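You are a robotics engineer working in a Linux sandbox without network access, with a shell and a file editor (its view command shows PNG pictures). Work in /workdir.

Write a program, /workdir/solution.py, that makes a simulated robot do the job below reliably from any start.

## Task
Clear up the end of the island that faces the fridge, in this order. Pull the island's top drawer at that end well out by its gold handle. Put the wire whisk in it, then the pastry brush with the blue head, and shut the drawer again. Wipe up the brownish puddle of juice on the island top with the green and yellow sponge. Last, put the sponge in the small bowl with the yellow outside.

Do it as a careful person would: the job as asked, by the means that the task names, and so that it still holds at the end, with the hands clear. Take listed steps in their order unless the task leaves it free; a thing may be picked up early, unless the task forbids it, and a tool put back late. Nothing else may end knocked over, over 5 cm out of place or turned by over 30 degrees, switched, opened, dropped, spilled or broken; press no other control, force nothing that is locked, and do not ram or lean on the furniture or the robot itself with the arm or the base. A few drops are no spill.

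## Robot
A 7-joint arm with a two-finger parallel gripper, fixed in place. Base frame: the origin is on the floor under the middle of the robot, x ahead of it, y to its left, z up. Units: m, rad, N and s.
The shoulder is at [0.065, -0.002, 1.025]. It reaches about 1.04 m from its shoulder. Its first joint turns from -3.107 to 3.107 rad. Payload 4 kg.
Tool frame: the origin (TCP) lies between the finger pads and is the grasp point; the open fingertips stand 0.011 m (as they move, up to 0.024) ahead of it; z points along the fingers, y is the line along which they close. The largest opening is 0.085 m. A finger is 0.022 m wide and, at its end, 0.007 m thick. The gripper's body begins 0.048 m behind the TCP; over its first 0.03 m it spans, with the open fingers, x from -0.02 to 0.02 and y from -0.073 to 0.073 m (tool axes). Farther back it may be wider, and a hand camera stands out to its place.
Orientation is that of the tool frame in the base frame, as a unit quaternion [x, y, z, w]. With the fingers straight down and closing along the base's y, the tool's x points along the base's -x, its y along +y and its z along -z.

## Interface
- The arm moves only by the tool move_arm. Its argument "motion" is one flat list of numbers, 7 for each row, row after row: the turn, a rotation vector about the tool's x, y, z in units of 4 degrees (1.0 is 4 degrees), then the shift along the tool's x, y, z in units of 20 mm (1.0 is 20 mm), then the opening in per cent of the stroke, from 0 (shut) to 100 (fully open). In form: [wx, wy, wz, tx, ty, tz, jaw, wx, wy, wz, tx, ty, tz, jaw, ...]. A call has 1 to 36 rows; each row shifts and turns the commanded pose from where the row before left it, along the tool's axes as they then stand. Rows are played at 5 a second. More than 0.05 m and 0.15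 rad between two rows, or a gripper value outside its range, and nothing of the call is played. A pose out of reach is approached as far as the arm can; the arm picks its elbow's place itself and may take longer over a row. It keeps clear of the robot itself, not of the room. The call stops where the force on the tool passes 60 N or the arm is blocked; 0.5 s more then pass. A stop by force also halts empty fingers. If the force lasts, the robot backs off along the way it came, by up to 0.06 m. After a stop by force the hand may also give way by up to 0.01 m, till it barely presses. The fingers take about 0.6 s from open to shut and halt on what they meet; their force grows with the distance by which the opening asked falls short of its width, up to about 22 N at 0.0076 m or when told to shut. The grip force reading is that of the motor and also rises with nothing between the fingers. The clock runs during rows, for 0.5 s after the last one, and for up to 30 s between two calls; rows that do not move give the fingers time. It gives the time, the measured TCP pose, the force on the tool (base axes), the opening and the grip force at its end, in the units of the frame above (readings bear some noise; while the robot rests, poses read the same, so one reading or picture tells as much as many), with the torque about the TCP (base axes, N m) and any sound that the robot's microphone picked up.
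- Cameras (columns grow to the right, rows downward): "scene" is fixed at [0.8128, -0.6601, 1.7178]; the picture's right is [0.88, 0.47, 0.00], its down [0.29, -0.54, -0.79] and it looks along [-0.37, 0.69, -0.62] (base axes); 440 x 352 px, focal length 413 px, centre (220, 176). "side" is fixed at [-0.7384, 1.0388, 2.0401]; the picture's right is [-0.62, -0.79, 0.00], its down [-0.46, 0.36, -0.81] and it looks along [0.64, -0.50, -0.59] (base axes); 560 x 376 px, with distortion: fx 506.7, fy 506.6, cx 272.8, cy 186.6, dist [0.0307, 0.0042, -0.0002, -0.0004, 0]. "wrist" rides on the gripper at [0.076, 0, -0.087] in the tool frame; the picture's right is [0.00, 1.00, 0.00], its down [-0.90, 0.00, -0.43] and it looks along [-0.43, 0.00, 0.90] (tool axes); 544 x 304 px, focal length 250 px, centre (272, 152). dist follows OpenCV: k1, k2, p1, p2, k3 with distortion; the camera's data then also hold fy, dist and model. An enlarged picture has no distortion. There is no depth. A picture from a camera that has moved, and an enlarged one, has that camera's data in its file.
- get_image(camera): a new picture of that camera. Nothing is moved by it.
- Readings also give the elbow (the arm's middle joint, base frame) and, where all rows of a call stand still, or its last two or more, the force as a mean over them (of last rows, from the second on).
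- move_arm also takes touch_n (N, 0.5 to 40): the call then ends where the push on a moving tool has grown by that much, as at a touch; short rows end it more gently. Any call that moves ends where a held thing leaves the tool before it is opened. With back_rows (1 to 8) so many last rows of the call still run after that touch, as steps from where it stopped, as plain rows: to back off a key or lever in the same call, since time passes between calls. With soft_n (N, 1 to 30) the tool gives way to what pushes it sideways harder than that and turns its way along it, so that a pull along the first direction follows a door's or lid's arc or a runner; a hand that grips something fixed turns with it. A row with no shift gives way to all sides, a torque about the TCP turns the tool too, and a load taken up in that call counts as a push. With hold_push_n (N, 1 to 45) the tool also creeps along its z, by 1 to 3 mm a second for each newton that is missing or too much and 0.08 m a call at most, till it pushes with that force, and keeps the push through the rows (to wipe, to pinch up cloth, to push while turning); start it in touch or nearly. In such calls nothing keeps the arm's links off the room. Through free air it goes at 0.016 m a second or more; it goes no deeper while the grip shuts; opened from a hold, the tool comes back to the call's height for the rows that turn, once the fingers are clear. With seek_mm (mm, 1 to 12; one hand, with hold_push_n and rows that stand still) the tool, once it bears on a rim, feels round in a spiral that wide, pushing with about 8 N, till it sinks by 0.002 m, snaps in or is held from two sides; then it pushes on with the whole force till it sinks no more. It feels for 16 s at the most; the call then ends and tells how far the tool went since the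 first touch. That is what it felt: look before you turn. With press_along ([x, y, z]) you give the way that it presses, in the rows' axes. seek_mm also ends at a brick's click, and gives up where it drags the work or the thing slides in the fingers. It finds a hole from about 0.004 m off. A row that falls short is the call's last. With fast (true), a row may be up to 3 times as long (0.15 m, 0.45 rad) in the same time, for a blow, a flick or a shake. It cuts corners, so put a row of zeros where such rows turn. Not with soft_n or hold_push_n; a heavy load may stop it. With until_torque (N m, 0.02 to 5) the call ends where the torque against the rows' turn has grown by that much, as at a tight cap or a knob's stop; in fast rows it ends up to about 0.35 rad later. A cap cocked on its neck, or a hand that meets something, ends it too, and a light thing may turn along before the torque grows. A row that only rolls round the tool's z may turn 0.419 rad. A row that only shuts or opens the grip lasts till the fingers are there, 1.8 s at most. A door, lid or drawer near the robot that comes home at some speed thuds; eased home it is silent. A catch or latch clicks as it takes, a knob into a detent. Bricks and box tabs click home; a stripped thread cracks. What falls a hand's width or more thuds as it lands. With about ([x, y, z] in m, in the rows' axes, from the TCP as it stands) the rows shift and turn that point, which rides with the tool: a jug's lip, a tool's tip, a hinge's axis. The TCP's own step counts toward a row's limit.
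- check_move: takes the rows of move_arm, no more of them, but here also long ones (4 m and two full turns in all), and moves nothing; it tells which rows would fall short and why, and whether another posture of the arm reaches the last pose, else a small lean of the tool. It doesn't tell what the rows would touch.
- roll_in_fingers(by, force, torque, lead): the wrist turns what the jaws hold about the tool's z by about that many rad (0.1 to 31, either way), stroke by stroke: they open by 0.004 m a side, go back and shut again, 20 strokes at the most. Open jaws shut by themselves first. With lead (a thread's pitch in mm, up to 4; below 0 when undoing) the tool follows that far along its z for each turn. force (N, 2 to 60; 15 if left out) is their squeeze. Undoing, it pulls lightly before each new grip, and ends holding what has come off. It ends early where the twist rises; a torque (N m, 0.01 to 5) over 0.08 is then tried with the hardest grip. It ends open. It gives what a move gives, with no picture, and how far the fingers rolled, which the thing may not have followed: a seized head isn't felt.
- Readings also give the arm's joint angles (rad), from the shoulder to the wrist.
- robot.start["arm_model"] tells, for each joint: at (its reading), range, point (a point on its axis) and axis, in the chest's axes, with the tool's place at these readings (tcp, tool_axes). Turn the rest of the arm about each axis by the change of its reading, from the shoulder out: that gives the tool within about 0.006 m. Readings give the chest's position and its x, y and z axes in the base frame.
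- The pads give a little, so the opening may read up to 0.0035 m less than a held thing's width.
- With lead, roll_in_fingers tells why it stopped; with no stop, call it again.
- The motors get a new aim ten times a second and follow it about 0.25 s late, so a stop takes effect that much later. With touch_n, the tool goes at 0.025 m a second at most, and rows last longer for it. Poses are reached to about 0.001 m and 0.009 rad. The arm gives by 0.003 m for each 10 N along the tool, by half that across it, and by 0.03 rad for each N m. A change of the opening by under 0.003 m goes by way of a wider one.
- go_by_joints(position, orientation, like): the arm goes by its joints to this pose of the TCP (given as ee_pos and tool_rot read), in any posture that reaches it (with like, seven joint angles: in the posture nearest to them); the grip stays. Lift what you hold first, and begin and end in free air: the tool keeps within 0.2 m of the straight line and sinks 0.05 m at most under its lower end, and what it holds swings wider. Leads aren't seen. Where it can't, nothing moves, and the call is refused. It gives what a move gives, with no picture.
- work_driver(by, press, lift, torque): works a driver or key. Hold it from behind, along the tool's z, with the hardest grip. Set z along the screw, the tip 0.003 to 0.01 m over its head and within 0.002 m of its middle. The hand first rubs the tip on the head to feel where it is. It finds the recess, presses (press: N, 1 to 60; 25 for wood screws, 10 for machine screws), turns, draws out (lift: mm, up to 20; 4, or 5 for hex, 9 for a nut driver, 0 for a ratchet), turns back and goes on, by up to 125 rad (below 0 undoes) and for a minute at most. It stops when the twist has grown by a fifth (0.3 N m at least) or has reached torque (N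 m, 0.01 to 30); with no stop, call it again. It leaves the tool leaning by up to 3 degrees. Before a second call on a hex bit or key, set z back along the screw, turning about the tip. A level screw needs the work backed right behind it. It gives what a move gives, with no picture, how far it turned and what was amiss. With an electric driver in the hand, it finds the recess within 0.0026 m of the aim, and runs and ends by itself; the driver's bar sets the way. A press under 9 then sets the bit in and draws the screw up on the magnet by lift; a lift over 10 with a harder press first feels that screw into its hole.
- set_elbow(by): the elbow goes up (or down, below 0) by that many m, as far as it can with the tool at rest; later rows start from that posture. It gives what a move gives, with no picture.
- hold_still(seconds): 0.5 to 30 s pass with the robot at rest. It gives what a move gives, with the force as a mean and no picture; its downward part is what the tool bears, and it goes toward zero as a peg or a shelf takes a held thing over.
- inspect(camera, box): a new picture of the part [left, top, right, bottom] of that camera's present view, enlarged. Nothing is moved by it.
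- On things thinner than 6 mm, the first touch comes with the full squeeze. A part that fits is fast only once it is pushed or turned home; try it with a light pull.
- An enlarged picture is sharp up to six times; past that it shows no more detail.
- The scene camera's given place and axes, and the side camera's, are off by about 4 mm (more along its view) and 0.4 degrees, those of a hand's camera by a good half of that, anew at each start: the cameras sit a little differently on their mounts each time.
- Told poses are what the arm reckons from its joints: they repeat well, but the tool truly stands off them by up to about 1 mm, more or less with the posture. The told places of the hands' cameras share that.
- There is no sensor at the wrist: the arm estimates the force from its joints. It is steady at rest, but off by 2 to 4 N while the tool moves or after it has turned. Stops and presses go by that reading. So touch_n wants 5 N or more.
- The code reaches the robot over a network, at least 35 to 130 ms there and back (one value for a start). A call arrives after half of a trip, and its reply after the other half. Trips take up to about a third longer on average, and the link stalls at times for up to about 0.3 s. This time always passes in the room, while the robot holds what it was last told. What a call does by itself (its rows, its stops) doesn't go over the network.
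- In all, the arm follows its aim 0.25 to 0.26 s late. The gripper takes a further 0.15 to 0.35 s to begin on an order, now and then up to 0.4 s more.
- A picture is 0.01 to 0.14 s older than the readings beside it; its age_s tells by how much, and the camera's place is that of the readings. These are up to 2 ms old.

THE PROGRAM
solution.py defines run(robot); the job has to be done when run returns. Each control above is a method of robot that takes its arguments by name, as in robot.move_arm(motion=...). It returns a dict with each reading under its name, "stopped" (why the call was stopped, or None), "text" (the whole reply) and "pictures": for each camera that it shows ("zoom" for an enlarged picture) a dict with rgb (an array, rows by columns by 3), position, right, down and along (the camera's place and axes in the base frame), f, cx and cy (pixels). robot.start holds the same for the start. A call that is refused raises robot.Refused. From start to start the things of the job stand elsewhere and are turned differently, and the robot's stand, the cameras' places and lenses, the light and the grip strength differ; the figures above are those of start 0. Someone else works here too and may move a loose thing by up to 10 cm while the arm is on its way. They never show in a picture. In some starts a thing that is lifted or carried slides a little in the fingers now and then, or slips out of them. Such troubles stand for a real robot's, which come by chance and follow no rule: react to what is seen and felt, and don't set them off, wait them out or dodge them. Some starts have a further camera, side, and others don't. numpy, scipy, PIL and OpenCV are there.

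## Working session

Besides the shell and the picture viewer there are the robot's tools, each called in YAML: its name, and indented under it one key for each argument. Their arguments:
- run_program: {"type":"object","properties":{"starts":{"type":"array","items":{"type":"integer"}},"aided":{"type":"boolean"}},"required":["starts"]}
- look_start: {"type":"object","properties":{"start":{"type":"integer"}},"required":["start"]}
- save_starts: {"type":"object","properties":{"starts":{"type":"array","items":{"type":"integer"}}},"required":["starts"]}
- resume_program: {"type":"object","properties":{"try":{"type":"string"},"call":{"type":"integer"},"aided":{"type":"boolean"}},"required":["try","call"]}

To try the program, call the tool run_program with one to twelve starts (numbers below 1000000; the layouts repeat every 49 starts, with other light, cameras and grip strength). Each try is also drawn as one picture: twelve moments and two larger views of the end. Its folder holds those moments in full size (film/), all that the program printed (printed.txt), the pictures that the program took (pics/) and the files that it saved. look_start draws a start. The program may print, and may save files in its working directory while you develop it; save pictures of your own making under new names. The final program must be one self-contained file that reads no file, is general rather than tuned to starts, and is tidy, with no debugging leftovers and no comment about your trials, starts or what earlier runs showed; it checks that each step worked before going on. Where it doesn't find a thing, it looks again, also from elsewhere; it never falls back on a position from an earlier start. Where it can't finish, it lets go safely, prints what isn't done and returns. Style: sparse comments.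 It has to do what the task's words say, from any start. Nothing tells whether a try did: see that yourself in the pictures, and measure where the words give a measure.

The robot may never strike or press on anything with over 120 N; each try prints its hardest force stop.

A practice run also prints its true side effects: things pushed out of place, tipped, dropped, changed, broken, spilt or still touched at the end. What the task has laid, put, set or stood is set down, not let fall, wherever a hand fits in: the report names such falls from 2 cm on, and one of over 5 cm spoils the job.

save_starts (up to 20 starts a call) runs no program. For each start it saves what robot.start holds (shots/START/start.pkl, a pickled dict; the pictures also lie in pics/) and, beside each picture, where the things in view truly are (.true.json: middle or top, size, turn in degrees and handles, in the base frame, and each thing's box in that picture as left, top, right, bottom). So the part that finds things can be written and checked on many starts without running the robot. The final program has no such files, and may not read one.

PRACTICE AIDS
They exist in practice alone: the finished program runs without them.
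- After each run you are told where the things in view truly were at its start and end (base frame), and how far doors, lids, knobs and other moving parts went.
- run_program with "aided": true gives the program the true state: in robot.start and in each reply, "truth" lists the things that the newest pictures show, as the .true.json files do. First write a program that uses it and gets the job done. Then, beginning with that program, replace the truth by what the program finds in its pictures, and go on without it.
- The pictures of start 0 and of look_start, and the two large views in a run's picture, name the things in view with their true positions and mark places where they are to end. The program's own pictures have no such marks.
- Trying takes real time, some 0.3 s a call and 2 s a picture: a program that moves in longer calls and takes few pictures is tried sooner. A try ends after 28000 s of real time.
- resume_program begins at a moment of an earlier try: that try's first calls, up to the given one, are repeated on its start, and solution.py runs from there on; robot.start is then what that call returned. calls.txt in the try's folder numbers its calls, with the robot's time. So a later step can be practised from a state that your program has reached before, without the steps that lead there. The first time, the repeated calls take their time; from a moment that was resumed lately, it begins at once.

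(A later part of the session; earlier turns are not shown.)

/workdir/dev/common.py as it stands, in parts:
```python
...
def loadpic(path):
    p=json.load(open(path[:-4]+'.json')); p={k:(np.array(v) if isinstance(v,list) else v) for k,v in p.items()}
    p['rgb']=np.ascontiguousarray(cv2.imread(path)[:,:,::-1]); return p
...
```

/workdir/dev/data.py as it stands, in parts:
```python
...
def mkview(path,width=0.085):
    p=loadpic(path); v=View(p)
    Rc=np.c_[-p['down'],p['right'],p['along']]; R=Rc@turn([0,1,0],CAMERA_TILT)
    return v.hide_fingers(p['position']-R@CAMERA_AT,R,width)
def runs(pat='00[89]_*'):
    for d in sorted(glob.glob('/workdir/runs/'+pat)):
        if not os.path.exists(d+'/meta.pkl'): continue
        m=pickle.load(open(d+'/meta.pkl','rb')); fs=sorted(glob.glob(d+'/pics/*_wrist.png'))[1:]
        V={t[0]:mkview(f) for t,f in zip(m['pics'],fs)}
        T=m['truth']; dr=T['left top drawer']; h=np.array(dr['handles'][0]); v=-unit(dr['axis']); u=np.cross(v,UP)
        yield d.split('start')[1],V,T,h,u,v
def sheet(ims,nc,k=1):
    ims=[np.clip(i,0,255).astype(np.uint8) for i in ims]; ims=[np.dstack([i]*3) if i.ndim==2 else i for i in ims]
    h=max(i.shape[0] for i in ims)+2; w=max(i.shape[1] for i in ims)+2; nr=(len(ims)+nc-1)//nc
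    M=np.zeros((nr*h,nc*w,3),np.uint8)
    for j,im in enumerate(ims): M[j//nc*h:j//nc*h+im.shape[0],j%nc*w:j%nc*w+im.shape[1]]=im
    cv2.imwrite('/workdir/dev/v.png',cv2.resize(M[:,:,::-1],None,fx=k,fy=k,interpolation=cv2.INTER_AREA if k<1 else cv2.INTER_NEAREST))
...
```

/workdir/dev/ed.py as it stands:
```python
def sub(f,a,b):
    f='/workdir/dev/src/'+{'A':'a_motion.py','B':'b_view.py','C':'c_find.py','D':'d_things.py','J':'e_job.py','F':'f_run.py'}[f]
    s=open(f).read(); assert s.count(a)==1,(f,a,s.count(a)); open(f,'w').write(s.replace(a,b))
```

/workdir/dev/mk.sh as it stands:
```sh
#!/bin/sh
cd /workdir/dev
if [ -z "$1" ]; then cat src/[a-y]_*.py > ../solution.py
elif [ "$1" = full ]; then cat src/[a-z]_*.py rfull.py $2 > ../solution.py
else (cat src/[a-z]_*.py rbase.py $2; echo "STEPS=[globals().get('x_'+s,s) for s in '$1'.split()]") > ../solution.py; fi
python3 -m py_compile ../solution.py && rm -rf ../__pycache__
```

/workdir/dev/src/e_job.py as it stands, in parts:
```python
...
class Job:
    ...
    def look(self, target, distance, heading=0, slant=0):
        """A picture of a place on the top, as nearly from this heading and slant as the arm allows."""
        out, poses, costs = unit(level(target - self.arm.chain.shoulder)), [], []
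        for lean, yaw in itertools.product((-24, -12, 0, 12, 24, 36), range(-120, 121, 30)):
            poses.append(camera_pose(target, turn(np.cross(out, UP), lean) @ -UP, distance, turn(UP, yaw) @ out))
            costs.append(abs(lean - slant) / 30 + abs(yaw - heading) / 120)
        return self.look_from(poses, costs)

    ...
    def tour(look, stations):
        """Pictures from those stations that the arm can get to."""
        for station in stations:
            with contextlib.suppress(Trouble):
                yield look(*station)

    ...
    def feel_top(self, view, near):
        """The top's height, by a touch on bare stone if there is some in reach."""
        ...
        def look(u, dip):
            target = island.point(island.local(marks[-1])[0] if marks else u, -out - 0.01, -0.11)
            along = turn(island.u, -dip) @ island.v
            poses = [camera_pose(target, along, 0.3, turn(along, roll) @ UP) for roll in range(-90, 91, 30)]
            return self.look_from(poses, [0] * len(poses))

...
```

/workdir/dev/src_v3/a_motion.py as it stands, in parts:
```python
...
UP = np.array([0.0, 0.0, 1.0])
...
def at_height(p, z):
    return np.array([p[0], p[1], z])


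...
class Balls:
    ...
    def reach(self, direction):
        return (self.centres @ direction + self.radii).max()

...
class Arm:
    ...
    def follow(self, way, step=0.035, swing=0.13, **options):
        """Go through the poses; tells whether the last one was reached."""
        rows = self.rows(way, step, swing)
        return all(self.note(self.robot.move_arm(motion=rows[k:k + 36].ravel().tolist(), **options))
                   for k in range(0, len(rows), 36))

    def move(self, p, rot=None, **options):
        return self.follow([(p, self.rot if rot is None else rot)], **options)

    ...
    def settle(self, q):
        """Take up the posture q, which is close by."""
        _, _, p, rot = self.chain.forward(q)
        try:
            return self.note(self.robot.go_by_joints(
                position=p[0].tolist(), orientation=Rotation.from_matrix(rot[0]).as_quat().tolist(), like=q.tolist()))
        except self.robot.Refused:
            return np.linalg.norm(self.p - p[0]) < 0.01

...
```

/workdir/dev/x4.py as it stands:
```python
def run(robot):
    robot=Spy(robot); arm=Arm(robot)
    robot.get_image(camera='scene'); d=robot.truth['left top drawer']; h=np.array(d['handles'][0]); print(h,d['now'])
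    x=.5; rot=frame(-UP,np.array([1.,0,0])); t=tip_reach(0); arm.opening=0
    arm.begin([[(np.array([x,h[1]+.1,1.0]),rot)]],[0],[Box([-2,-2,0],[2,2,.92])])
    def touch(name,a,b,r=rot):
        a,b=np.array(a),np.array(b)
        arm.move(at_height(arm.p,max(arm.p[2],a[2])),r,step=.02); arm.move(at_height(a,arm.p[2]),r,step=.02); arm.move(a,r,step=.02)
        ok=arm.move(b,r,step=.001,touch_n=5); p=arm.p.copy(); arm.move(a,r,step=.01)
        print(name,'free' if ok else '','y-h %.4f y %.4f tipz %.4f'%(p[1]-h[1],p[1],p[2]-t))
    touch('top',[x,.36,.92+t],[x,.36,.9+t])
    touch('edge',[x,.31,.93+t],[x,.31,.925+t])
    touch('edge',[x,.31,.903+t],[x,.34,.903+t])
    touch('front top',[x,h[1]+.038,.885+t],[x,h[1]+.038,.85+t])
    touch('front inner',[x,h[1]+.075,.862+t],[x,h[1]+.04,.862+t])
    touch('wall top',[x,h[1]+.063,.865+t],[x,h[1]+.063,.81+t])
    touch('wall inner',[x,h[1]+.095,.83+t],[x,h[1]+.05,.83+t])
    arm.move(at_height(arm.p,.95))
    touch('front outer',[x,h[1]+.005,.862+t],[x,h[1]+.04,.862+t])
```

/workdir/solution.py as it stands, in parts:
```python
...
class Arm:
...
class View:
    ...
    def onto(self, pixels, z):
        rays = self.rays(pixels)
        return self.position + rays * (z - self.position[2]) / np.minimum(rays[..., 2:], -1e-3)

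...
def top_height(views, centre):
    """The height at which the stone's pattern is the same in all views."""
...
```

run_program:
  starts: [1053,1054,1055,1056,1057,1058,1059,1060,1061,1062,1063,1064]

```text
start 1053: the program ran to its end; ended at 326 s after 128 calls; force stops 0; side effects: none; picture: runs/043_start1053/film.png
truly, at the start (base frame, m): left top drawer middle [0.668, 0.554, 0.766], slid to 0.0 (shut 0.0, open 0.46); whisk middle [0.342, 0.778, 0.937], turned 45.0 degrees; pastry brush middle [0.524, 0.379, 0.916], turned 166.0 degrees; sponge middle [0.296, 0.482, 0.926]; cereal bowl middle [0.599, 0.759, 0.944], turned 13.0 degrees
truly, at the end (base frame, m): left top drawer middle [0.668, 0.554, 0.766], slid to 0.0004 (shut 0.0, open 0.46); whisk middle [0.517, 0.674, 0.768], turned -178.0 degrees; pastry brush middle [0.525, 0.455, 0.748], turned -180.0 degrees; sponge middle [0.602, 0.762, 0.951]; cereal bowl middle [0.599, 0.759, 0.944], turned 13.0 degrees; lemon middle [0.75, 0.92, 0.938], turned 0.0 degrees; kitchen scale middle [0.87, 0.77, 0.919], turned 0.0 degrees
truly, parts that move: left top drawer slides from 0 (shut) to 460 (open) mm: 0 at the start, 0 to 401.8 on the way, 0.4 at the end; kitchen scale tare button slides from 0 (shut) to 2 (open) mm: -0 at the start, -0 to -0 on the way, -0 at the end; left pantry door turns from 0 (shut) to 95 (open) degrees: 0 at the start, 0 to 0 on the way, 0 at the end; right pantry door turns from 0 (shut) to 105 (open) degrees: 0 at the start, 0 to 0 on the way, 0 at the end; dial turns from 0 (shut) to 355 (open) degrees: 0 at the start, 0 to 0 on the way, 0 at the end
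All done.

start 1054: the program ran to its end; ended at 174 s after 74 calls; force stops 0; side effects: none; picture: runs/043_start1054/film.png
truly, at the start (base frame, m): left top drawer middle [0.652, 0.132, 0.766], slid to 0.0 (shut 0.0, open 0.46); whisk middle [0.586, 0.49, 0.937], turned 55.0 degrees; pastry brush middle [0.478, 0.142, 0.916], turned 130.0 degrees; sponge middle [0.288, 0.25, 0.926]; cereal bowl middle [0.725, 0.391, 0.944], turned 119.0 degrees
truly, at the end (base frame, m): left top drawer middle [0.652, 0.132, 0.766], slid to 0.0 (shut 0.0, open 0.46); whisk middle [0.586, 0.49, 0.937], turned 55.0 degrees; pastry brush middle [0.478, 0.142, 0.916], turned 130.0 degrees; sponge middle [0.725, 0.393, 0.95]; cereal bowl middle [0.725, 0.391, 0.944], turned 119.0 degrees; lemon middle [0.969, 0.333, 0.938], turned -45.0 degrees; serving bowl middle [0.827, 0.658, 0.96], turned -45.0 degrees; apple middle [0.797, 0.675, 0.955], turned -45.0 degrees; water jug middle [1.004, 0.481, 1.015], turned -105.0 degrees; orange middle [0.865, 0.65, 0.956], turned -6.0 degrees; kitchen scale middle [0.947, 0.142, 0.919], turned -45.0 degrees
truly, parts that move: left top drawer slides from 0 (shut) to 460 (open) mm: 0 at the start, 0 to 97 on the way, 0 at the end; kitchen scale tare button slides from 0 (shut) to 2 (open) mm: -0 at the start, -0 to -0 on the way, -0 at the end; right pantry door turns from 0 (shut) to 105 (open) degrees: 0 at the start, 0 to 0 on the way, 0 at the end; left pantry door turns from 0 (shut) to 95 (open) degrees: 0 at the start, 0 to 0 on the way, 0 at the end; dial turns from 0 (shut) to 355 (open) degrees: 0 at the start, 0 to 0 on the way, 0 at the end
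Not done: pulling the drawer well out and putting the whisk and the brush in (it meets the robot's pedestal after 0.10 m, too little for the hand)

start 1055: the program ran to its end; ended at 342 s after 147 calls; force stops 0; side effects: none; picture: runs/043_start1055/film.png
truly, at the start (base frame, m): left top drawer middle [0.568, 0.454, 0.766], slid to 0.0 (shut 0.0, open 0.46); whisk middle [0.22, 0.67, 0.937], turned 90.0 degrees; pastry brush middle [0.376, 0.319, 0.916], turned 125.0 degrees; sponge middle [0.229, 0.301, 0.926]; cereal bowl middle [0.402, 0.704, 0.944], turned -155.0 degrees
truly, at the end (base frame, m): left top drawer middle [0.568, 0.454, 0.766], slid to 0.0002 (shut 0.0, open 0.46); whisk middle [0.418, 0.569, 0.769], turned 179.0 degrees; pastry brush middle [0.5, 0.359, 0.748], turned 0.0 degrees; sponge middle [0.401, 0.706, 0.951]; cereal bowl middle [0.402, 0.704, 0.944], turned -155.0 degrees; apple middle [0.287, 0.941, 0.955], turned 0.0 degrees; serving bowl middle [0.32, 0.95, 0.96], turned 0.0 degrees; orange middle [0.353, 0.971, 0.956], turned 39.0 degrees; lemon middle [0.65, 0.82, 0.938], turned 0.0 degrees; water jug middle [0.57, 0.95, 1.015], turned -60.0 degrees
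truly, parts that move: left top drawer slides from 0 (shut) to 460 (open) mm: 0 at the start, 0 to 401.4 on the way, 0.2 at the end; kitchen scale tare button slides from 0 (shut) to 2 (open) mm: -0 at the start, -0 to -0 on the way, -0 at the end; left pantry door turns from 0 (shut) to 95 (open) degrees: 0 at the start, 0 to 0 on the way, 0 at the end; right pantry door turns from 0 (shut) to 105 (open) degrees: 0 at the start, 0 to 0 on the way, 0 at the end
All done.

start 1056: the program ran to its end; ended at 180 s after 79 calls; force stops 0; side effects: none; picture: runs/043_start1056/film.png
truly, at the start (base frame, m): left top drawer middle [0.652, 0.132, 0.766], slid to 0.0 (shut 0.0, open 0.46); whisk middle [0.569, 0.509, 0.936], turned -69.0 degrees; pastry brush middle [0.379, 0.245, 0.916], turned -76.0 degrees; sponge middle [0.432, 0.417, 0.926]; cereal bowl middle [0.778, 0.369, 0.944], turned 56.0 degrees
truly, at the end (base frame, m): left top drawer middle [0.652, 0.132, 0.766], slid to 0.0 (shut 0.0, open 0.46); whisk middle [0.569, 0.509, 0.936], turned -69.0 degrees; pastry brush middle [0.379, 0.245, 0.916], turned -76.0 degrees; sponge middle [0.778, 0.369, 0.95]; cereal bowl middle [0.778, 0.369, 0.944], turned 56.0 degrees; lemon middle [0.969, 0.333, 0.938], turned -45.0 degrees; water jug middle [1.004, 0.481, 1.015], turned -105.0 degrees; kitchen scale middle [0.947, 0.142, 0.919], turned -45.0 degrees; serving bowl middle [0.827, 0.658, 0.96], turned -45.0 degrees; apple middle [0.797, 0.675, 0.955], turned -45.0 degrees; orange middle [0.865, 0.65, 0.956], turned -6.0 degrees; kitchen scale tare button middle [0.926, 0.042, 0.929], slid to -0.0 (shut 0.0, open 0.002)
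truly, parts that move: left top drawer slides from 0 (shut) to 460 (open) mm: 0 at the start, 0 to 97 on the way, 0 at the end; kitchen scale tare button slides from 0 (shut) to 2 (open) mm: -0 at the start, -0 to -0 on the way, -0 at the end; right pantry door turns from 0 (shut) to 105 (open) degrees: 0 at the start, 0 to 0 on the way, 0 at the end; left pantry door turns from 0 (shut) to 95 (open) degrees: 0 at the start, 0 to 0 on the way, 0 at the end; dial turns from 0 (shut) to 355 (open) degrees: 0 at the start, 0 to 0 on the way, 0 at the end
Not done: pulling the drawer well out and putting the whisk and the brush in (it meets the robot's pedestal after 0.10 m, too little for the hand)

start 1057: the program ran to its end; ended at 292 s after 125 calls; force stops 0; side effects: none; picture: runs/043_start1057/film.png
truly, at the start (base frame, m): left top drawer middle [0.722, -0.08, 0.766], slid to 0.0 (shut 0.0, open 0.46); whisk middle [0.683, 0.3, 0.937], turned -58.0 degrees; pastry brush middle [0.434, -0.013, 0.916], turned -26.0 degrees; sponge middle [0.466, 0.139, 0.926]; cereal bowl middle [0.872, 0.058, 0.944], turned -42.0 degrees
truly, at the end (base frame, m): left top drawer middle [0.722, -0.08, 0.766], slid to 0.0 (shut 0.0, open 0.46); whisk middle [0.617, -0.051, 0.767], turned -47.0 degrees; pastry brush middle [0.529, -0.026, 0.748], turned 135.0 degrees; sponge middle [0.872, 0.058, 0.95]; cereal bowl middle [0.872, 0.058, 0.944], turned -42.0 degrees; lemon middle [1.039, 0.121, 0.938], turned -45.0 degrees; kitchen scale middle [1.018, -0.07, 0.919], turned -45.0 degrees; kitchen scale tare button middle [0.996, -0.17, 0.929], slid to -0.0 (shut 0.0, open 0.002); water jug middle [1.075, 0.269, 1.015], turned -105.0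 degrees
truly, parts that move: left top drawer slides from 0 (shut) to 460 (open) mm: 0 at the start, 0 to 197.2 on the way, 0 at the end; kitchen scale tare button slides from 0 (shut) to 2 (open) mm: -0 at the start, -0 to -0 on the way, -0 at the end; right pantry door turns from 0 (shut) to 105 (open) degrees: 0 at the start, 0 to 0 on the way, 0 at the end; left pantry door turns from 0 (shut) to 95 (open) degrees: 0 at the start, 0 to 0 on the way, 0 at the end; dial turns from 0 (shut) to 355 (open) degrees: 0 at the start, 0 to 0 on the way, 0 at the end
All done.

start 1058: the program ran to its end; ended at 311 s after 133 calls; force stops 0; side effects: none; picture: runs/043_start1058/film.png
truly, at the start (base frame, m): left top drawer middle [0.722, 0.132, 0.766], slid to 0.0 (shut 0.0, open 0.46); whisk middle [0.551, 0.504, 0.937], turned 48.0 degrees; pastry brush middle [0.51, 0.307, 0.916], turned 53.0 degrees; sponge middle [0.626, 0.155, 0.926]; cereal bowl middle [0.765, 0.487, 0.944], turned -138.0 degrees
truly, at the end (base frame, m): left top drawer middle [0.722, 0.132, 0.766], slid to 0.0 (shut 0.0, open 0.46); whisk middle [0.539, 0.216, 0.769], turned 134.0 degrees; pastry brush middle [0.643, 0.083, 0.748], turned -45.0 degrees; sponge middle [0.768, 0.49, 0.951]; cereal bowl middle [0.765, 0.487, 0.944], turned -138.0 degrees; apple middle [0.868, 0.675, 0.955], turned -45.0 degrees; serving bowl middle [0.898, 0.658, 0.96], turned -45.0 degrees; orange middle [0.936, 0.65, 0.956], turned -6.0 degrees; water jug middle [1.075, 0.481, 1.015], turned -105.0 degrees; lemon middle [1.039, 0.333, 0.938], turned -45.0 degrees
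truly, parts that move: left top drawer slides from 0 (shut) to 460 (open) mm: 0 at the start, 0 to 197 on the way, 0 at the end; kitchen scale tare button slides from 0 (shut) to 2 (open) mm: -0 at the start, -0 to -0 on the way, -0 at the end; left pantry door turns from 0 (shut) to 95 (open) degrees: 0 at the start, 0 to 0 on the way, 0 at the end; right pantry door turns from 0 (shut) to 105 (open) degrees: 0 at the start, 0 to 0 on the way, 0 at the end
All done.

start 1059: the program ran to its end; ended at 1055 s after 557 calls; force stops 0; side effects: none; picture: runs/043_start1059/film.png
truly, at the start (base frame, m): left top drawer middle [0.793, -0.151, 0.766], slid to 0.0 (shut 0.0, open 0.46); whisk middle [0.696, 0.209, 0.937], turned 135.0 degrees; pastry brush middle [0.486, -0.07, 0.916], turned -92.0 degrees; sponge middle [0.626, -0.155, 0.926]; cereal bowl middle [0.927, 0.086, 0.944], turned 151.0 degrees
truly, at the end (base frame, m): left top drawer middle [0.793, -0.151, 0.766], slid to 0.0 (shut 0.0, open 0.46); whisk middle [0.774, 0.035, 0.769], turned 135.0 degrees; pastry brush middle [0.575, 0.0, 0.916], turned -83.0 degrees; sponge middle [0.93, 0.087, 0.951]; cereal bowl middle [0.927, 0.086, 0.944], turned 151.0 degrees; lemon middle [1.11, 0.05, 0.938], turned -45.0 degrees; apple middle [0.939, 0.392, 0.955], turned -45.0 degrees; serving bowl middle [0.969, 0.375, 0.96], turned -45.0 degrees; orange middle [1.007, 0.367, 0.956], turned -6.0 degrees; water jug middle [1.145, 0.198, 1.015], turned -105.0 degrees; kitchen scale middle [1.089, -0.141, 0.919], turned -45.0 degrees
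truly, parts that move: left top drawer slides from 0 (shut) to 460 (open) mm: 0 at the start, 0 to 400.6 on the way, 0 at the end; left pantry door turns from 0 (shut) to 95 (open) degrees: 0 at the start, 0 to 0 on the way, 0 at the end; right pantry door turns from 0 (shut) to 105 (open) degrees: 0 at the start, 0 to 0 on the way, 0 at the end; dial turns from 0 (shut) to 355 (open) degrees: 0 at the start, 0 to 0 on the way, 0 at the end
Not done: putting the brush in the drawer (the brush could not be gripped)

start 1060: the program ran to its end; ended at 279 s after 119 calls; force stops 0; side effects: none; picture: runs/043_start1060/film.png
truly, at the start (base frame, m): left top drawer middle [0.722, -0.009, 0.766], slid to 0.0 (shut 0.0, open 0.46); whisk middle [0.549, 0.298, 0.937], turned -152.0 degrees; pastry brush middle [0.438, 0.127, 0.916], turned -45.0 degrees; sponge middle [0.415, 0.056, 0.926]; cereal bowl middle [0.795, 0.291, 0.944], turned -140.0 degrees
truly, at the end (base frame, m): left top drawer middle [0.722, -0.009, 0.766], slid to 0.0 (shut 0.0, open 0.46); whisk middle [0.62, 0.002, 0.769], turned 134.0 degrees; pastry brush middle [0.662, -0.082, 0.748], turned -44.0 degrees; sponge middle [0.796, 0.292, 0.951]; cereal bowl middle [0.795, 0.291, 0.944], turned -140.0 degrees; apple middle [0.868, 0.534, 0.955], turned -45.0 degrees; serving bowl middle [0.898, 0.517, 0.96], turned -45.0 degrees; orange middle [0.936, 0.509, 0.956], turned -6.0 degrees; lemon middle [1.039, 0.191, 0.938], turned -45.0 degrees; water jug middle [1.075, 0.34, 1.015], turned -105.0 degrees
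truly, parts that move: left top drawer slides from 0 (shut) to 460 (open) mm: 0 at the start, 0 to 197.1 on the way, 0 at the end; kitchen scale tare button slides from 0 (shut) to 2 (open) mm: -0 at the start, -0 to -0 on the way, -0 at the end; right pantry door turns from 0 (shut) to 105 (open) degrees: 0 at the start, 0 to 0 on the way, 0 at the end; left pantry door turns from 0 (shut) to 95 (open) degrees: 0 at the start, 0 to 0 on the way, 0 at the end
All done.

start 1061: the program ran to its end; ended at 171 s after 78 calls; force stops 0; side effects: none; picture: runs/043_start1061/film.png
truly, at the start (base frame, m): left top drawer middle [0.652, 0.132, 0.766], slid to 0.0 (shut 0.0, open 0.46); whisk middle [0.544, 0.526, 0.937], turned 45.0 degrees; pastry brush middle [0.393, 0.177, 0.916], turned -178.0 degrees; sponge middle [0.528, 0.369, 0.926]; cereal bowl middle [0.657, 0.46, 0.944], turned 39.0 degrees
truly, at the end (base frame, m): left top drawer middle [0.652, 0.132, 0.766], slid to 0.0 (shut 0.0, open 0.46); whisk middle [0.544, 0.526, 0.937], turned 45.0 degrees; pastry brush middle [0.393, 0.177, 0.916], turned -178.0 degrees; sponge middle [0.658, 0.461, 0.95]; cereal bowl middle [0.657, 0.46, 0.944], turned 39.0 degrees; apple middle [0.797, 0.675, 0.955], turned -45.0 degrees; serving bowl middle [0.827, 0.658, 0.96], turned -45.0 degrees; orange middle [0.865, 0.65, 0.956], turned -6.0 degrees; lemon middle [0.969, 0.333, 0.938], turned -45.0 degrees
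truly, parts that move: left top drawer slides from 0 (shut) to 460 (open) mm: 0 at the start, 0 to 97 on the way, 0 at the end; kitchen scale tare button slides from 0 (shut) to 2 (open) mm: -0 at the start, -0 to -0 on the way, -0 at the end; right pantry door turns from 0 (shut) to 105 (open) degrees: 0 at the start, 0 to 0 on the way, 0 at the end; left pantry door turns from 0 (shut) to 95 (open) degrees: 0 at the start, 0 to 0 on the way, 0 at the end; dial turns from 0 (shut) to 355 (open) degrees: 0 at the start, 0 to 0 on the way, 0 at the end
Not done: pulling the drawer well out and putting the whisk and the brush in (it meets the robot's pedestal after 0.10 m, too little for the hand)

start 1062: the program ran to its end; ended at 298 s after 123 calls; force stops 0; side effects: none; picture: runs/043_start1062/film.png
truly, at the start (base frame, m): left top drawer middle [0.793, 0.062, 0.766], slid to 0.0 (shut 0.0, open 0.46); whisk middle [0.7, 0.46, 0.937], turned 45.0 degrees; pastry brush middle [0.646, 0.106, 0.916], turned 159.0 degrees; sponge middle [0.45, 0.219, 0.926]; cereal bowl middle [0.869, 0.307, 0.944], turned 73.0 degrees
truly, at the end (base frame, m): left top drawer middle [0.793, 0.062, 0.766], slid to 0.0 (shut 0.0, open 0.46); whisk middle [0.667, 0.202, 0.769], turned 135.0 degrees; pastry brush middle [0.648, 0.067, 0.748], turned 135.0 degrees; sponge middle [0.87, 0.308, 0.95]; cereal bowl middle [0.869, 0.307, 0.944], turned 73.0 degrees; lemon middle [1.11, 0.262, 0.938], turned -45.0 degrees; apple middle [0.939, 0.604, 0.955], turned -45.0 degrees; serving bowl middle [0.969, 0.587, 0.96], turned -45.0 degrees; water jug middle [1.145, 0.411, 1.015], turned -105.0 degrees; orange middle [1.007, 0.579, 0.956],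 turned -6.0 degrees; kitchen scale middle [1.089, 0.071, 0.919], turned -45.0 degrees
truly, parts that move: left top drawer slides from 0 (shut) to 460 (open) mm: 0 at the start, 0 to 297.2 on the way, 0 at the end; right pantry door turns from 0 (shut) to 105 (open) degrees: 0 at the start, 0 to 0 on the way, 0 at the end; left pantry door turns from 0 (shut) to 95 (open) degrees: 0 at the start, 0 to 0 on the way, 0 at the end; kitchen scale tare button slides from 0 (shut) to 2 (open) mm: -0 at the start, -0 to -0 on the way, -0 at the end; dial turns from 0 (shut) to 355 (open) degrees: 0 at the start, 0 to 0 on the way, 0 at the end
All done.

start 1063: the program ran to its end; ended at 310 s after 130 calls; force stops 0; side effects: none; picture: runs/043_start1063/film.png
truly, at the start (base frame, m): left top drawer middle [0.318, 0.604, 0.766], slid to 0.0 (shut 0.0, open 0.46); whisk middle [0.029, 0.831, 0.937], turned 0.0 degrees; pastry brush middle [0.044, 0.432, 0.916], turned 170.0 degrees; sponge middle [0.065, 0.563, 0.926]; cereal bowl middle [0.277, 0.83, 0.944], turned 166.0 degrees
truly, at the end (base frame, m): left top drawer middle [0.318, 0.604, 0.766], slid to 0.0 (shut 0.0, open 0.46); whisk middle [0.253, 0.551, 0.767], turned 2.0 degrees; pastry brush middle [0.246, 0.508, 0.748], turned 180.0 degrees; sponge middle [0.279, 0.834, 0.951]; cereal bowl middle [0.277, 0.83, 0.944], turned 166.0 degrees; lemon middle [0.4, 0.97, 0.938], turned 0.0 degrees; kitchen scale middle [0.52, 0.82, 0.919], turned 0.0 degrees; kitchen scale tare button middle [0.575, 0.734, 0.929], slid to -0.0 (shut 0.0, open 0.002); water jug middle [0.32, 1.1, 1.015], turned -60.0 degrees; serving bowl middle [0.07, 1.1, 0.96], turned 0.0 degrees
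truly, parts that move: left top drawer slides from 0 (shut) to 460 (open) mm: 0 at the start, 0 to 182.5 on the way, 0 at the end; right pantry door turns from 0 (shut) to 105 (open) degrees: 0 at the start, 0 to 0 on the way, 0 at the end; left pantry door turns from 0 (shut) to 95 (open) degrees: 0 at the start, 0 to 0 on the way, 0 at the end; dial turns from 0 (shut) to 355 (open) degrees: 0 at the start, 0 to 0 on the way, 0 at the end; kitchen scale tare button slides from 0 (shut) to 2 (open) mm: -0 at the start, -0 to -0 on the way, -0 at the end
All done.

start 1064: the program ran to its end; ended at 302 s after 127 calls; force stops 0; side effects: none; picture: runs/043_start1064/film.png
truly, at the start (base frame, m): left top drawer middle [0.652, 0.274, 0.766], slid to 0.0 (shut 0.0, open 0.46); whisk middle [0.558, 0.672, 0.937], turned 45.0 degrees; pastry brush middle [0.474, 0.3, 0.916], turned -46.0 degrees; sponge middle [0.346, 0.443, 0.926]; cereal bowl middle [0.669, 0.57, 0.944], turned 84.0 degrees
truly, at the end (base frame, m): left top drawer middle [0.652, 0.274, 0.766], slid to 0.0 (shut 0.0, open 0.46); whisk middle [0.547, 0.284, 0.769], turned 139.0 degrees; pastry brush middle [0.584, 0.202, 0.748], turned -45.0 degrees; sponge middle [0.672, 0.572, 0.951]; cereal bowl middle [0.669, 0.57, 0.944], turned 84.0 degrees; apple middle [0.797, 0.816, 0.955], turned -45.0 degrees; serving bowl middle [0.827, 0.799, 0.96], turned -45.0 degrees; lemon middle [0.969, 0.474, 0.938], turned -45.0 degrees; orange middle [0.865, 0.791, 0.956], turned -6.0 degrees; water jug middle [1.004, 0.623, 1.015], turned -105.0 degrees
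truly, parts that move: left top drawer slides from 0 (shut) to 460 (open) mm: 0 at the start, 0 to 181.7 on the way, 0 at the end; kitchen scale tare button slides from 0 (shut) to 2 (open) mm: -0 at the start, -0 to -0 on the way, -0 at the end; right pantry door turns from 0 (shut) to 105 (open) degrees: 0 at the start, 0 to 0 on the way, 0 at the end; left pantry door turns from 0 (shut) to 95 (open) degrees: 0 at the start, 0 to 0 on the way, 0 at the end
All done.
```

```bash
cd /workdir/dev; cat > uv.py <<'E'
# uv.py ncols scale 043_1059 first last : wrist pictures (by order) of an unlogged run
from data import *
import sys
fs=sorted(glob.glob('/workdir/runs/'+sys.argv[3].replace('_','_start')+'/pics/*_wrist.png')); ims=[]; print(len(fs))
for k in range(int(sys.argv[4]),min(len(fs),int(sys.argv[5])+1)):
    p=loadpic(fs[k]); im=p['rgb'].copy(); cv2.putText(im,f"{k} {os.path.basename(fs[k])[:3]} z{p['position'][2]:.3f}",(3,16),0,.6,(255,0,0),2); ims.append(im)
sheet(ims,int(sys.argv[1]),float(sys.argv[2]))
E
python3 uv.py 3 0.8 043_1059 12 23; sed -n '56,100p' ../runs/043_start1059/calls.txt | tr '\n' ';' | sed 's/move_arm/m/g; s/get_image/IMG/g; s/go_by_joints/j/g'
```

```text
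143
56 155.4 s m;57 158.2 s m;58 162.0 s m;59 163.5 s j;60 163.6 s IMG;61 170.2 s m;62 172.4 s j;63 172.5 s IMG;64 174.6 s m;65 176.6 s j;66 176.7 s IMG;67 184.2 s m;68 185.2 s j;69 185.3 s IMG;70 186.4 s m;71 188.6 s m;72 188.7 s IMG;73 190.4 s m;74 192.0 s m;75 193.2 s m;76 197.2 s m;77 197.3 s IMG;78 204.8 s m;79 204.9 s IMG;80 206.0 s m;81 208.2 s m;82 208.4 s IMG;83 209.9 s m;84 211.5 s m;85 213.4 s m;86 217.4 s m;87 218.6 s j;88 218.7 s IMG;89 225.6 s m;90 227.1 s j;91 227.1 s IMG;92 228.2 s m;93 230.6 s m;94 230.7 s IMG;95 232.2 s m;96 233.8 s m;97 235.0 s m;98 238.2 s m;99 240.4 s j;100 240.5 s IMG;
```

View /workdir/dev/v.png

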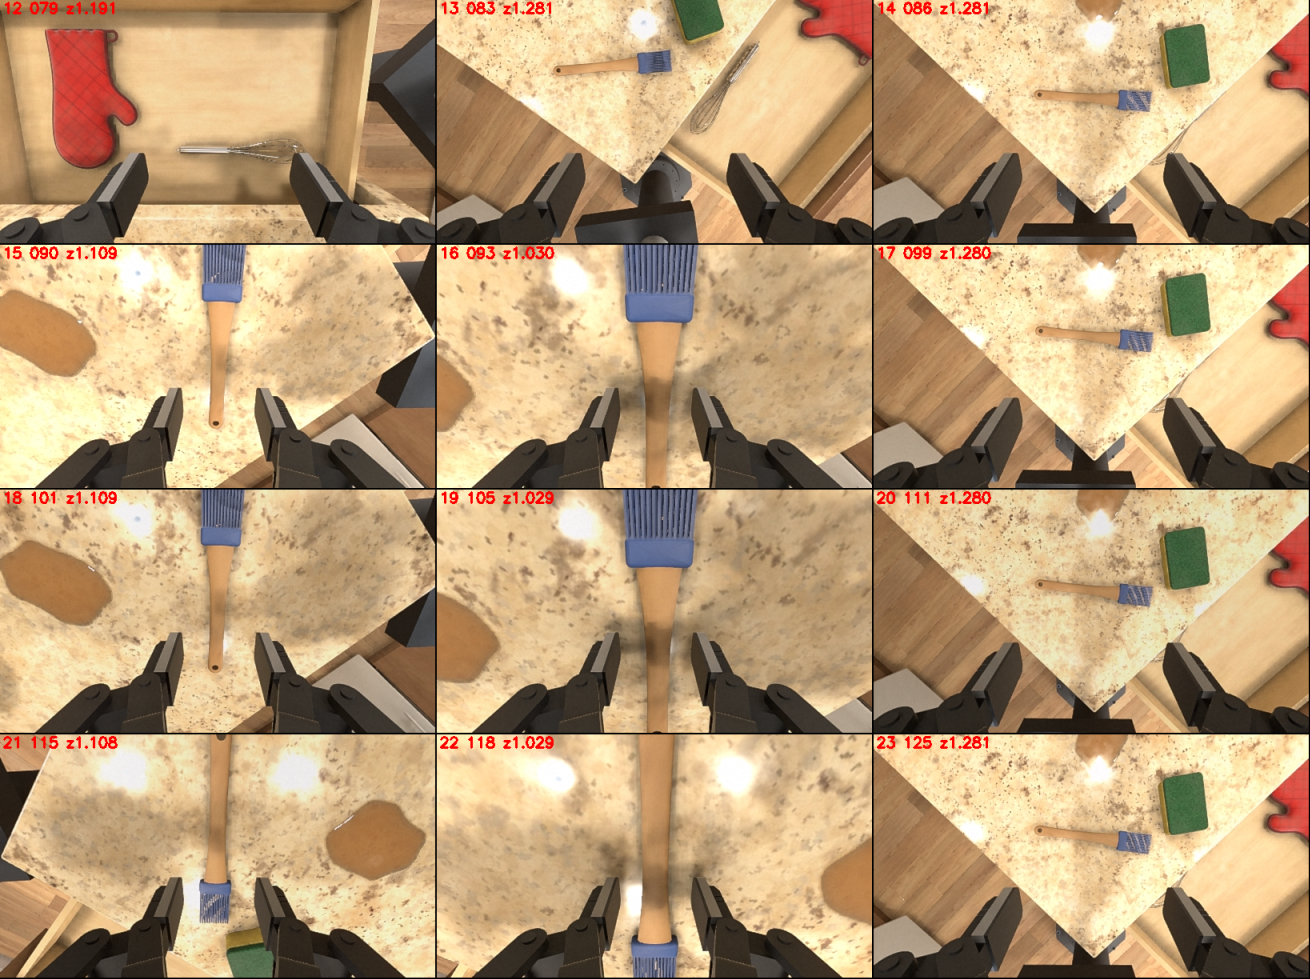

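```bash
cd /workdir/dev; cat > x5.py <<'E'
def run(robot):
    arm=Arm(robot); P=lambda n,o: print(n,o['time_s'],o['ee_pos'],o['ft_force'],o['gripper_width'],o['grip_force'],o['stopped'])
    P('start',robot.start)
    P('shut',robot.move_arm(motion=[0]*14))
    P('wait',robot.move_arm(motion=[0]*14))
    for k in range(4): P('up',robot.move_arm(motion=[0,0,0,0,0,-.05,0]))
E
cat src/[a-y]_*.py x5.py > ../solution.py
```

```text
(no output)
```

resume_program:
  try: "043_start1059"
  call: 71

```text
start 1059: the program ran to its end; ended at 195 s after 6 calls; force stops 0; side effects: sponge was laid on the spill, not wiped over it; picture: runs/044_start1059/film.png
truly, at the start (base frame, m): left top drawer middle [0.793, -0.151, 0.766], slid to 0.0 (shut 0.0, open 0.46); whisk middle [0.696, 0.209, 0.937], turned 135.0 degrees; pastry brush middle [0.486, -0.07, 0.916], turned -92.0 degrees; sponge middle [0.626, -0.155, 0.926]; cereal bowl middle [0.927, 0.086, 0.944], turned 151.0 degrees
truly, at the end (base frame, m): left top drawer middle [0.51, -0.434, 0.766], slid to 0.4006 (shut 0.0, open 0.46); whisk middle [0.491, -0.248, 0.769], turned 135.0 degrees; linen drawer top [0.547, -0.397, 0.742], turned -45.0 degrees; pastry brush middle [0.559, -0.001, 0.916], turned -94.0 degrees; sponge middle [0.626, -0.155, 0.926]; cereal bowl middle [0.927, 0.086, 0.944], turned 151.0 degrees
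truly, parts that move: left top drawer slides from 0 (shut) to 460 (open) mm: 0 at the start, 0 to 400.6 on the way, 400.6 at the end; left pantry door turns from 0 (shut) to 95 (open) degrees: 0 at the start, 0 to 0 on the way, 0 at the end; right pantry door turns from 0 (shut) to 105 (open) degrees: 0 at the start, 0 to 0 on the way, 0 at the end
start 188.6 [0.5596, 0.004, 0.9425] [0.1, 0.4, -0.6] 0.0464 0.0 None
shut 190.3 [0.5592, 0.0039, 0.9435] [0.2, 0.5, 1.3] 0.0 26.3 None
wait 191.3 [0.5591, 0.0039, 0.9435] [0.1, 0.3, 1.2] 0.0 25.4 None
up 192.1 [0.5591, 0.0039, 0.9435] [0.0, 0.5, -0.5] 0.0 26.4 None
up 193.2 [0.5593, 0.0039, 0.9446] [-0.2, 0.0, -1.5] 0.0 17.9 stopped in row 1: the held thing left the tool; the commanded pose is now the measured one
up 193.9 [0.5593, 0.0038, 0.9454] [0.1, -0.2, -1.4] 0.0 18.3 None
up 194.7 [0.559, 0.0038, 0.9466] [0.1, 0.0, -2.0] 0.0 18.8 None
```

```bash
cd /workdir/dev; cat > x5.py <<'E'
def run(robot):
    print(robot.start['ee_pos'],robot.start['stopped']); robot.get_image(camera='wrist')
E
cat src/[a-y]_*.py x5.py > ../solution.py; sed -n '1,20p' ../runs/043_start1059/calls.txt | tr '\n' ';' | sed 's/move_arm/m/g; s/get_image/IMG/g; s/go_by_joints/j/g'; python3 uv.py 2 1 043_1059 3 4
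python3 - <<'E'
import glob,re,numpy as np
from data import *
E=[]
for d in sorted(glob.glob('/workdir/runs/04[013]_*')+glob.glob('/workdir/runs/03[489]_*')):
    fs=sorted(glob.glob(d+'/pics/*_wrist.png'))[1:4]; V=[mkview(f) for f in fs]
    c=V[2].onto(np.array([272.,126]),.9); E.append(top_height(V,c)-.91)
print(np.sort(np.round(np.array(E)*1000)))
E
```

```text
1 3.3 s m;2 4.7 s j;3 7.7 s m;4 9.1 s j;5 9.2 s IMG;6 11.6 s m;7 11.7 s IMG;8 14.0 s m;9 14.1 s IMG;10 25.5 s m;11 26.5 s m;12 31.1 s m;13 32.3 s m;14 35.3 s m;15 35.4 s IMG;16 52.2 s m;17 53.3 s j;18 55.5 s m;19 57.8 s m;20 57.9 s IMG;143
[-9. -7. -7. -6. -6. -5. -5. -5. -4. -4. -3. -3. -3. -3. -3. -3. -2. -2. -2. -2. -2. -2. -2. -2. -2. -2. -2. -1. -1. -1. -1. -1. -1. -1. -1. -1.  0.  0.  0.  0.  0.  1.  1.  1.  1.  2.  2.  2.  2.  3.  4.  4.  4.  4.  4.  4.  5.  5.  5.  5.  6.  6.
  6.  6.]
```

View /workdir/dev/v.png

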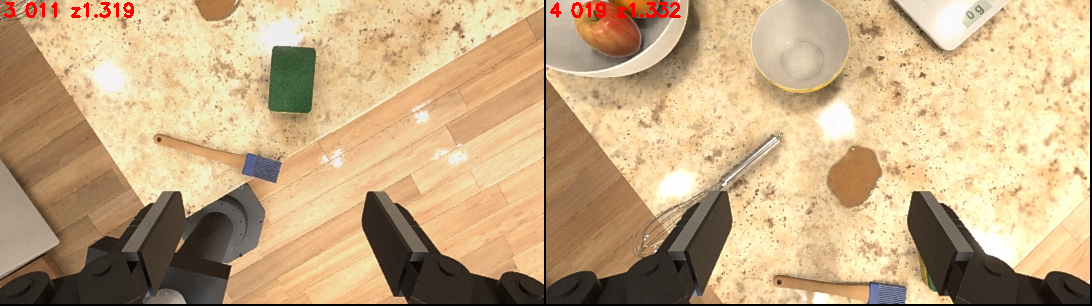

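```bash
cd /workdir/dev; cp -r src src_v4; python3 - <<'E'
from ed import sub
sub('J','''        centre = at_height(centre, self.feel_top(views[-1], centre))
''','''        # Two touches, since a thing may be pushed under the hand after the look.
        looks = itertools.chain(views[-1:], self.tour(self.look, [(centre, 0.42)]))
        felt = [self.feel_top(view, centre) for view in looks]
        centre = at_height(centre, min(filter(None, felt), default=self.island.top))
''')
sub('J','''        """The top's height, by a touch on bare stone if there is some in reach."""''','''        """The top's height by a touch on bare stone, or None where there is none in reach."""''')
sub('J','''                return height
        return self.island.top
''','''                return height
        return None
''')
sub('J','arm.move(touch + UP * 0.04, rot)','arm.move(touch + UP * 0.06, rot)')
E
./mk.sh full; awk 'length>120{print FILENAME":"FNR}' src/[a-y]_*.py
python3 - <<'E'
bad={0,3,1,6,18,20,39,45,13,17,25,27,32,37}
print([s for s in range(400,480) if s%49 not in bad])
E
```

```text
[400, 401, 402, 403, 404, 406, 407, 408, 411, 413, 414, 415, 416, 418, 420, 421, 422, 423, 425, 426, 427, 428, 430, 432, 433, 434, 435, 436, 438, 439, 440, 443, 445, 446, 448, 449, 450, 451, 452, 453, 455, 456, 457, 460, 462, 463, 464, 465, 467, 469, 470, 471, 472, 474, 475, 476, 477, 479]
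```

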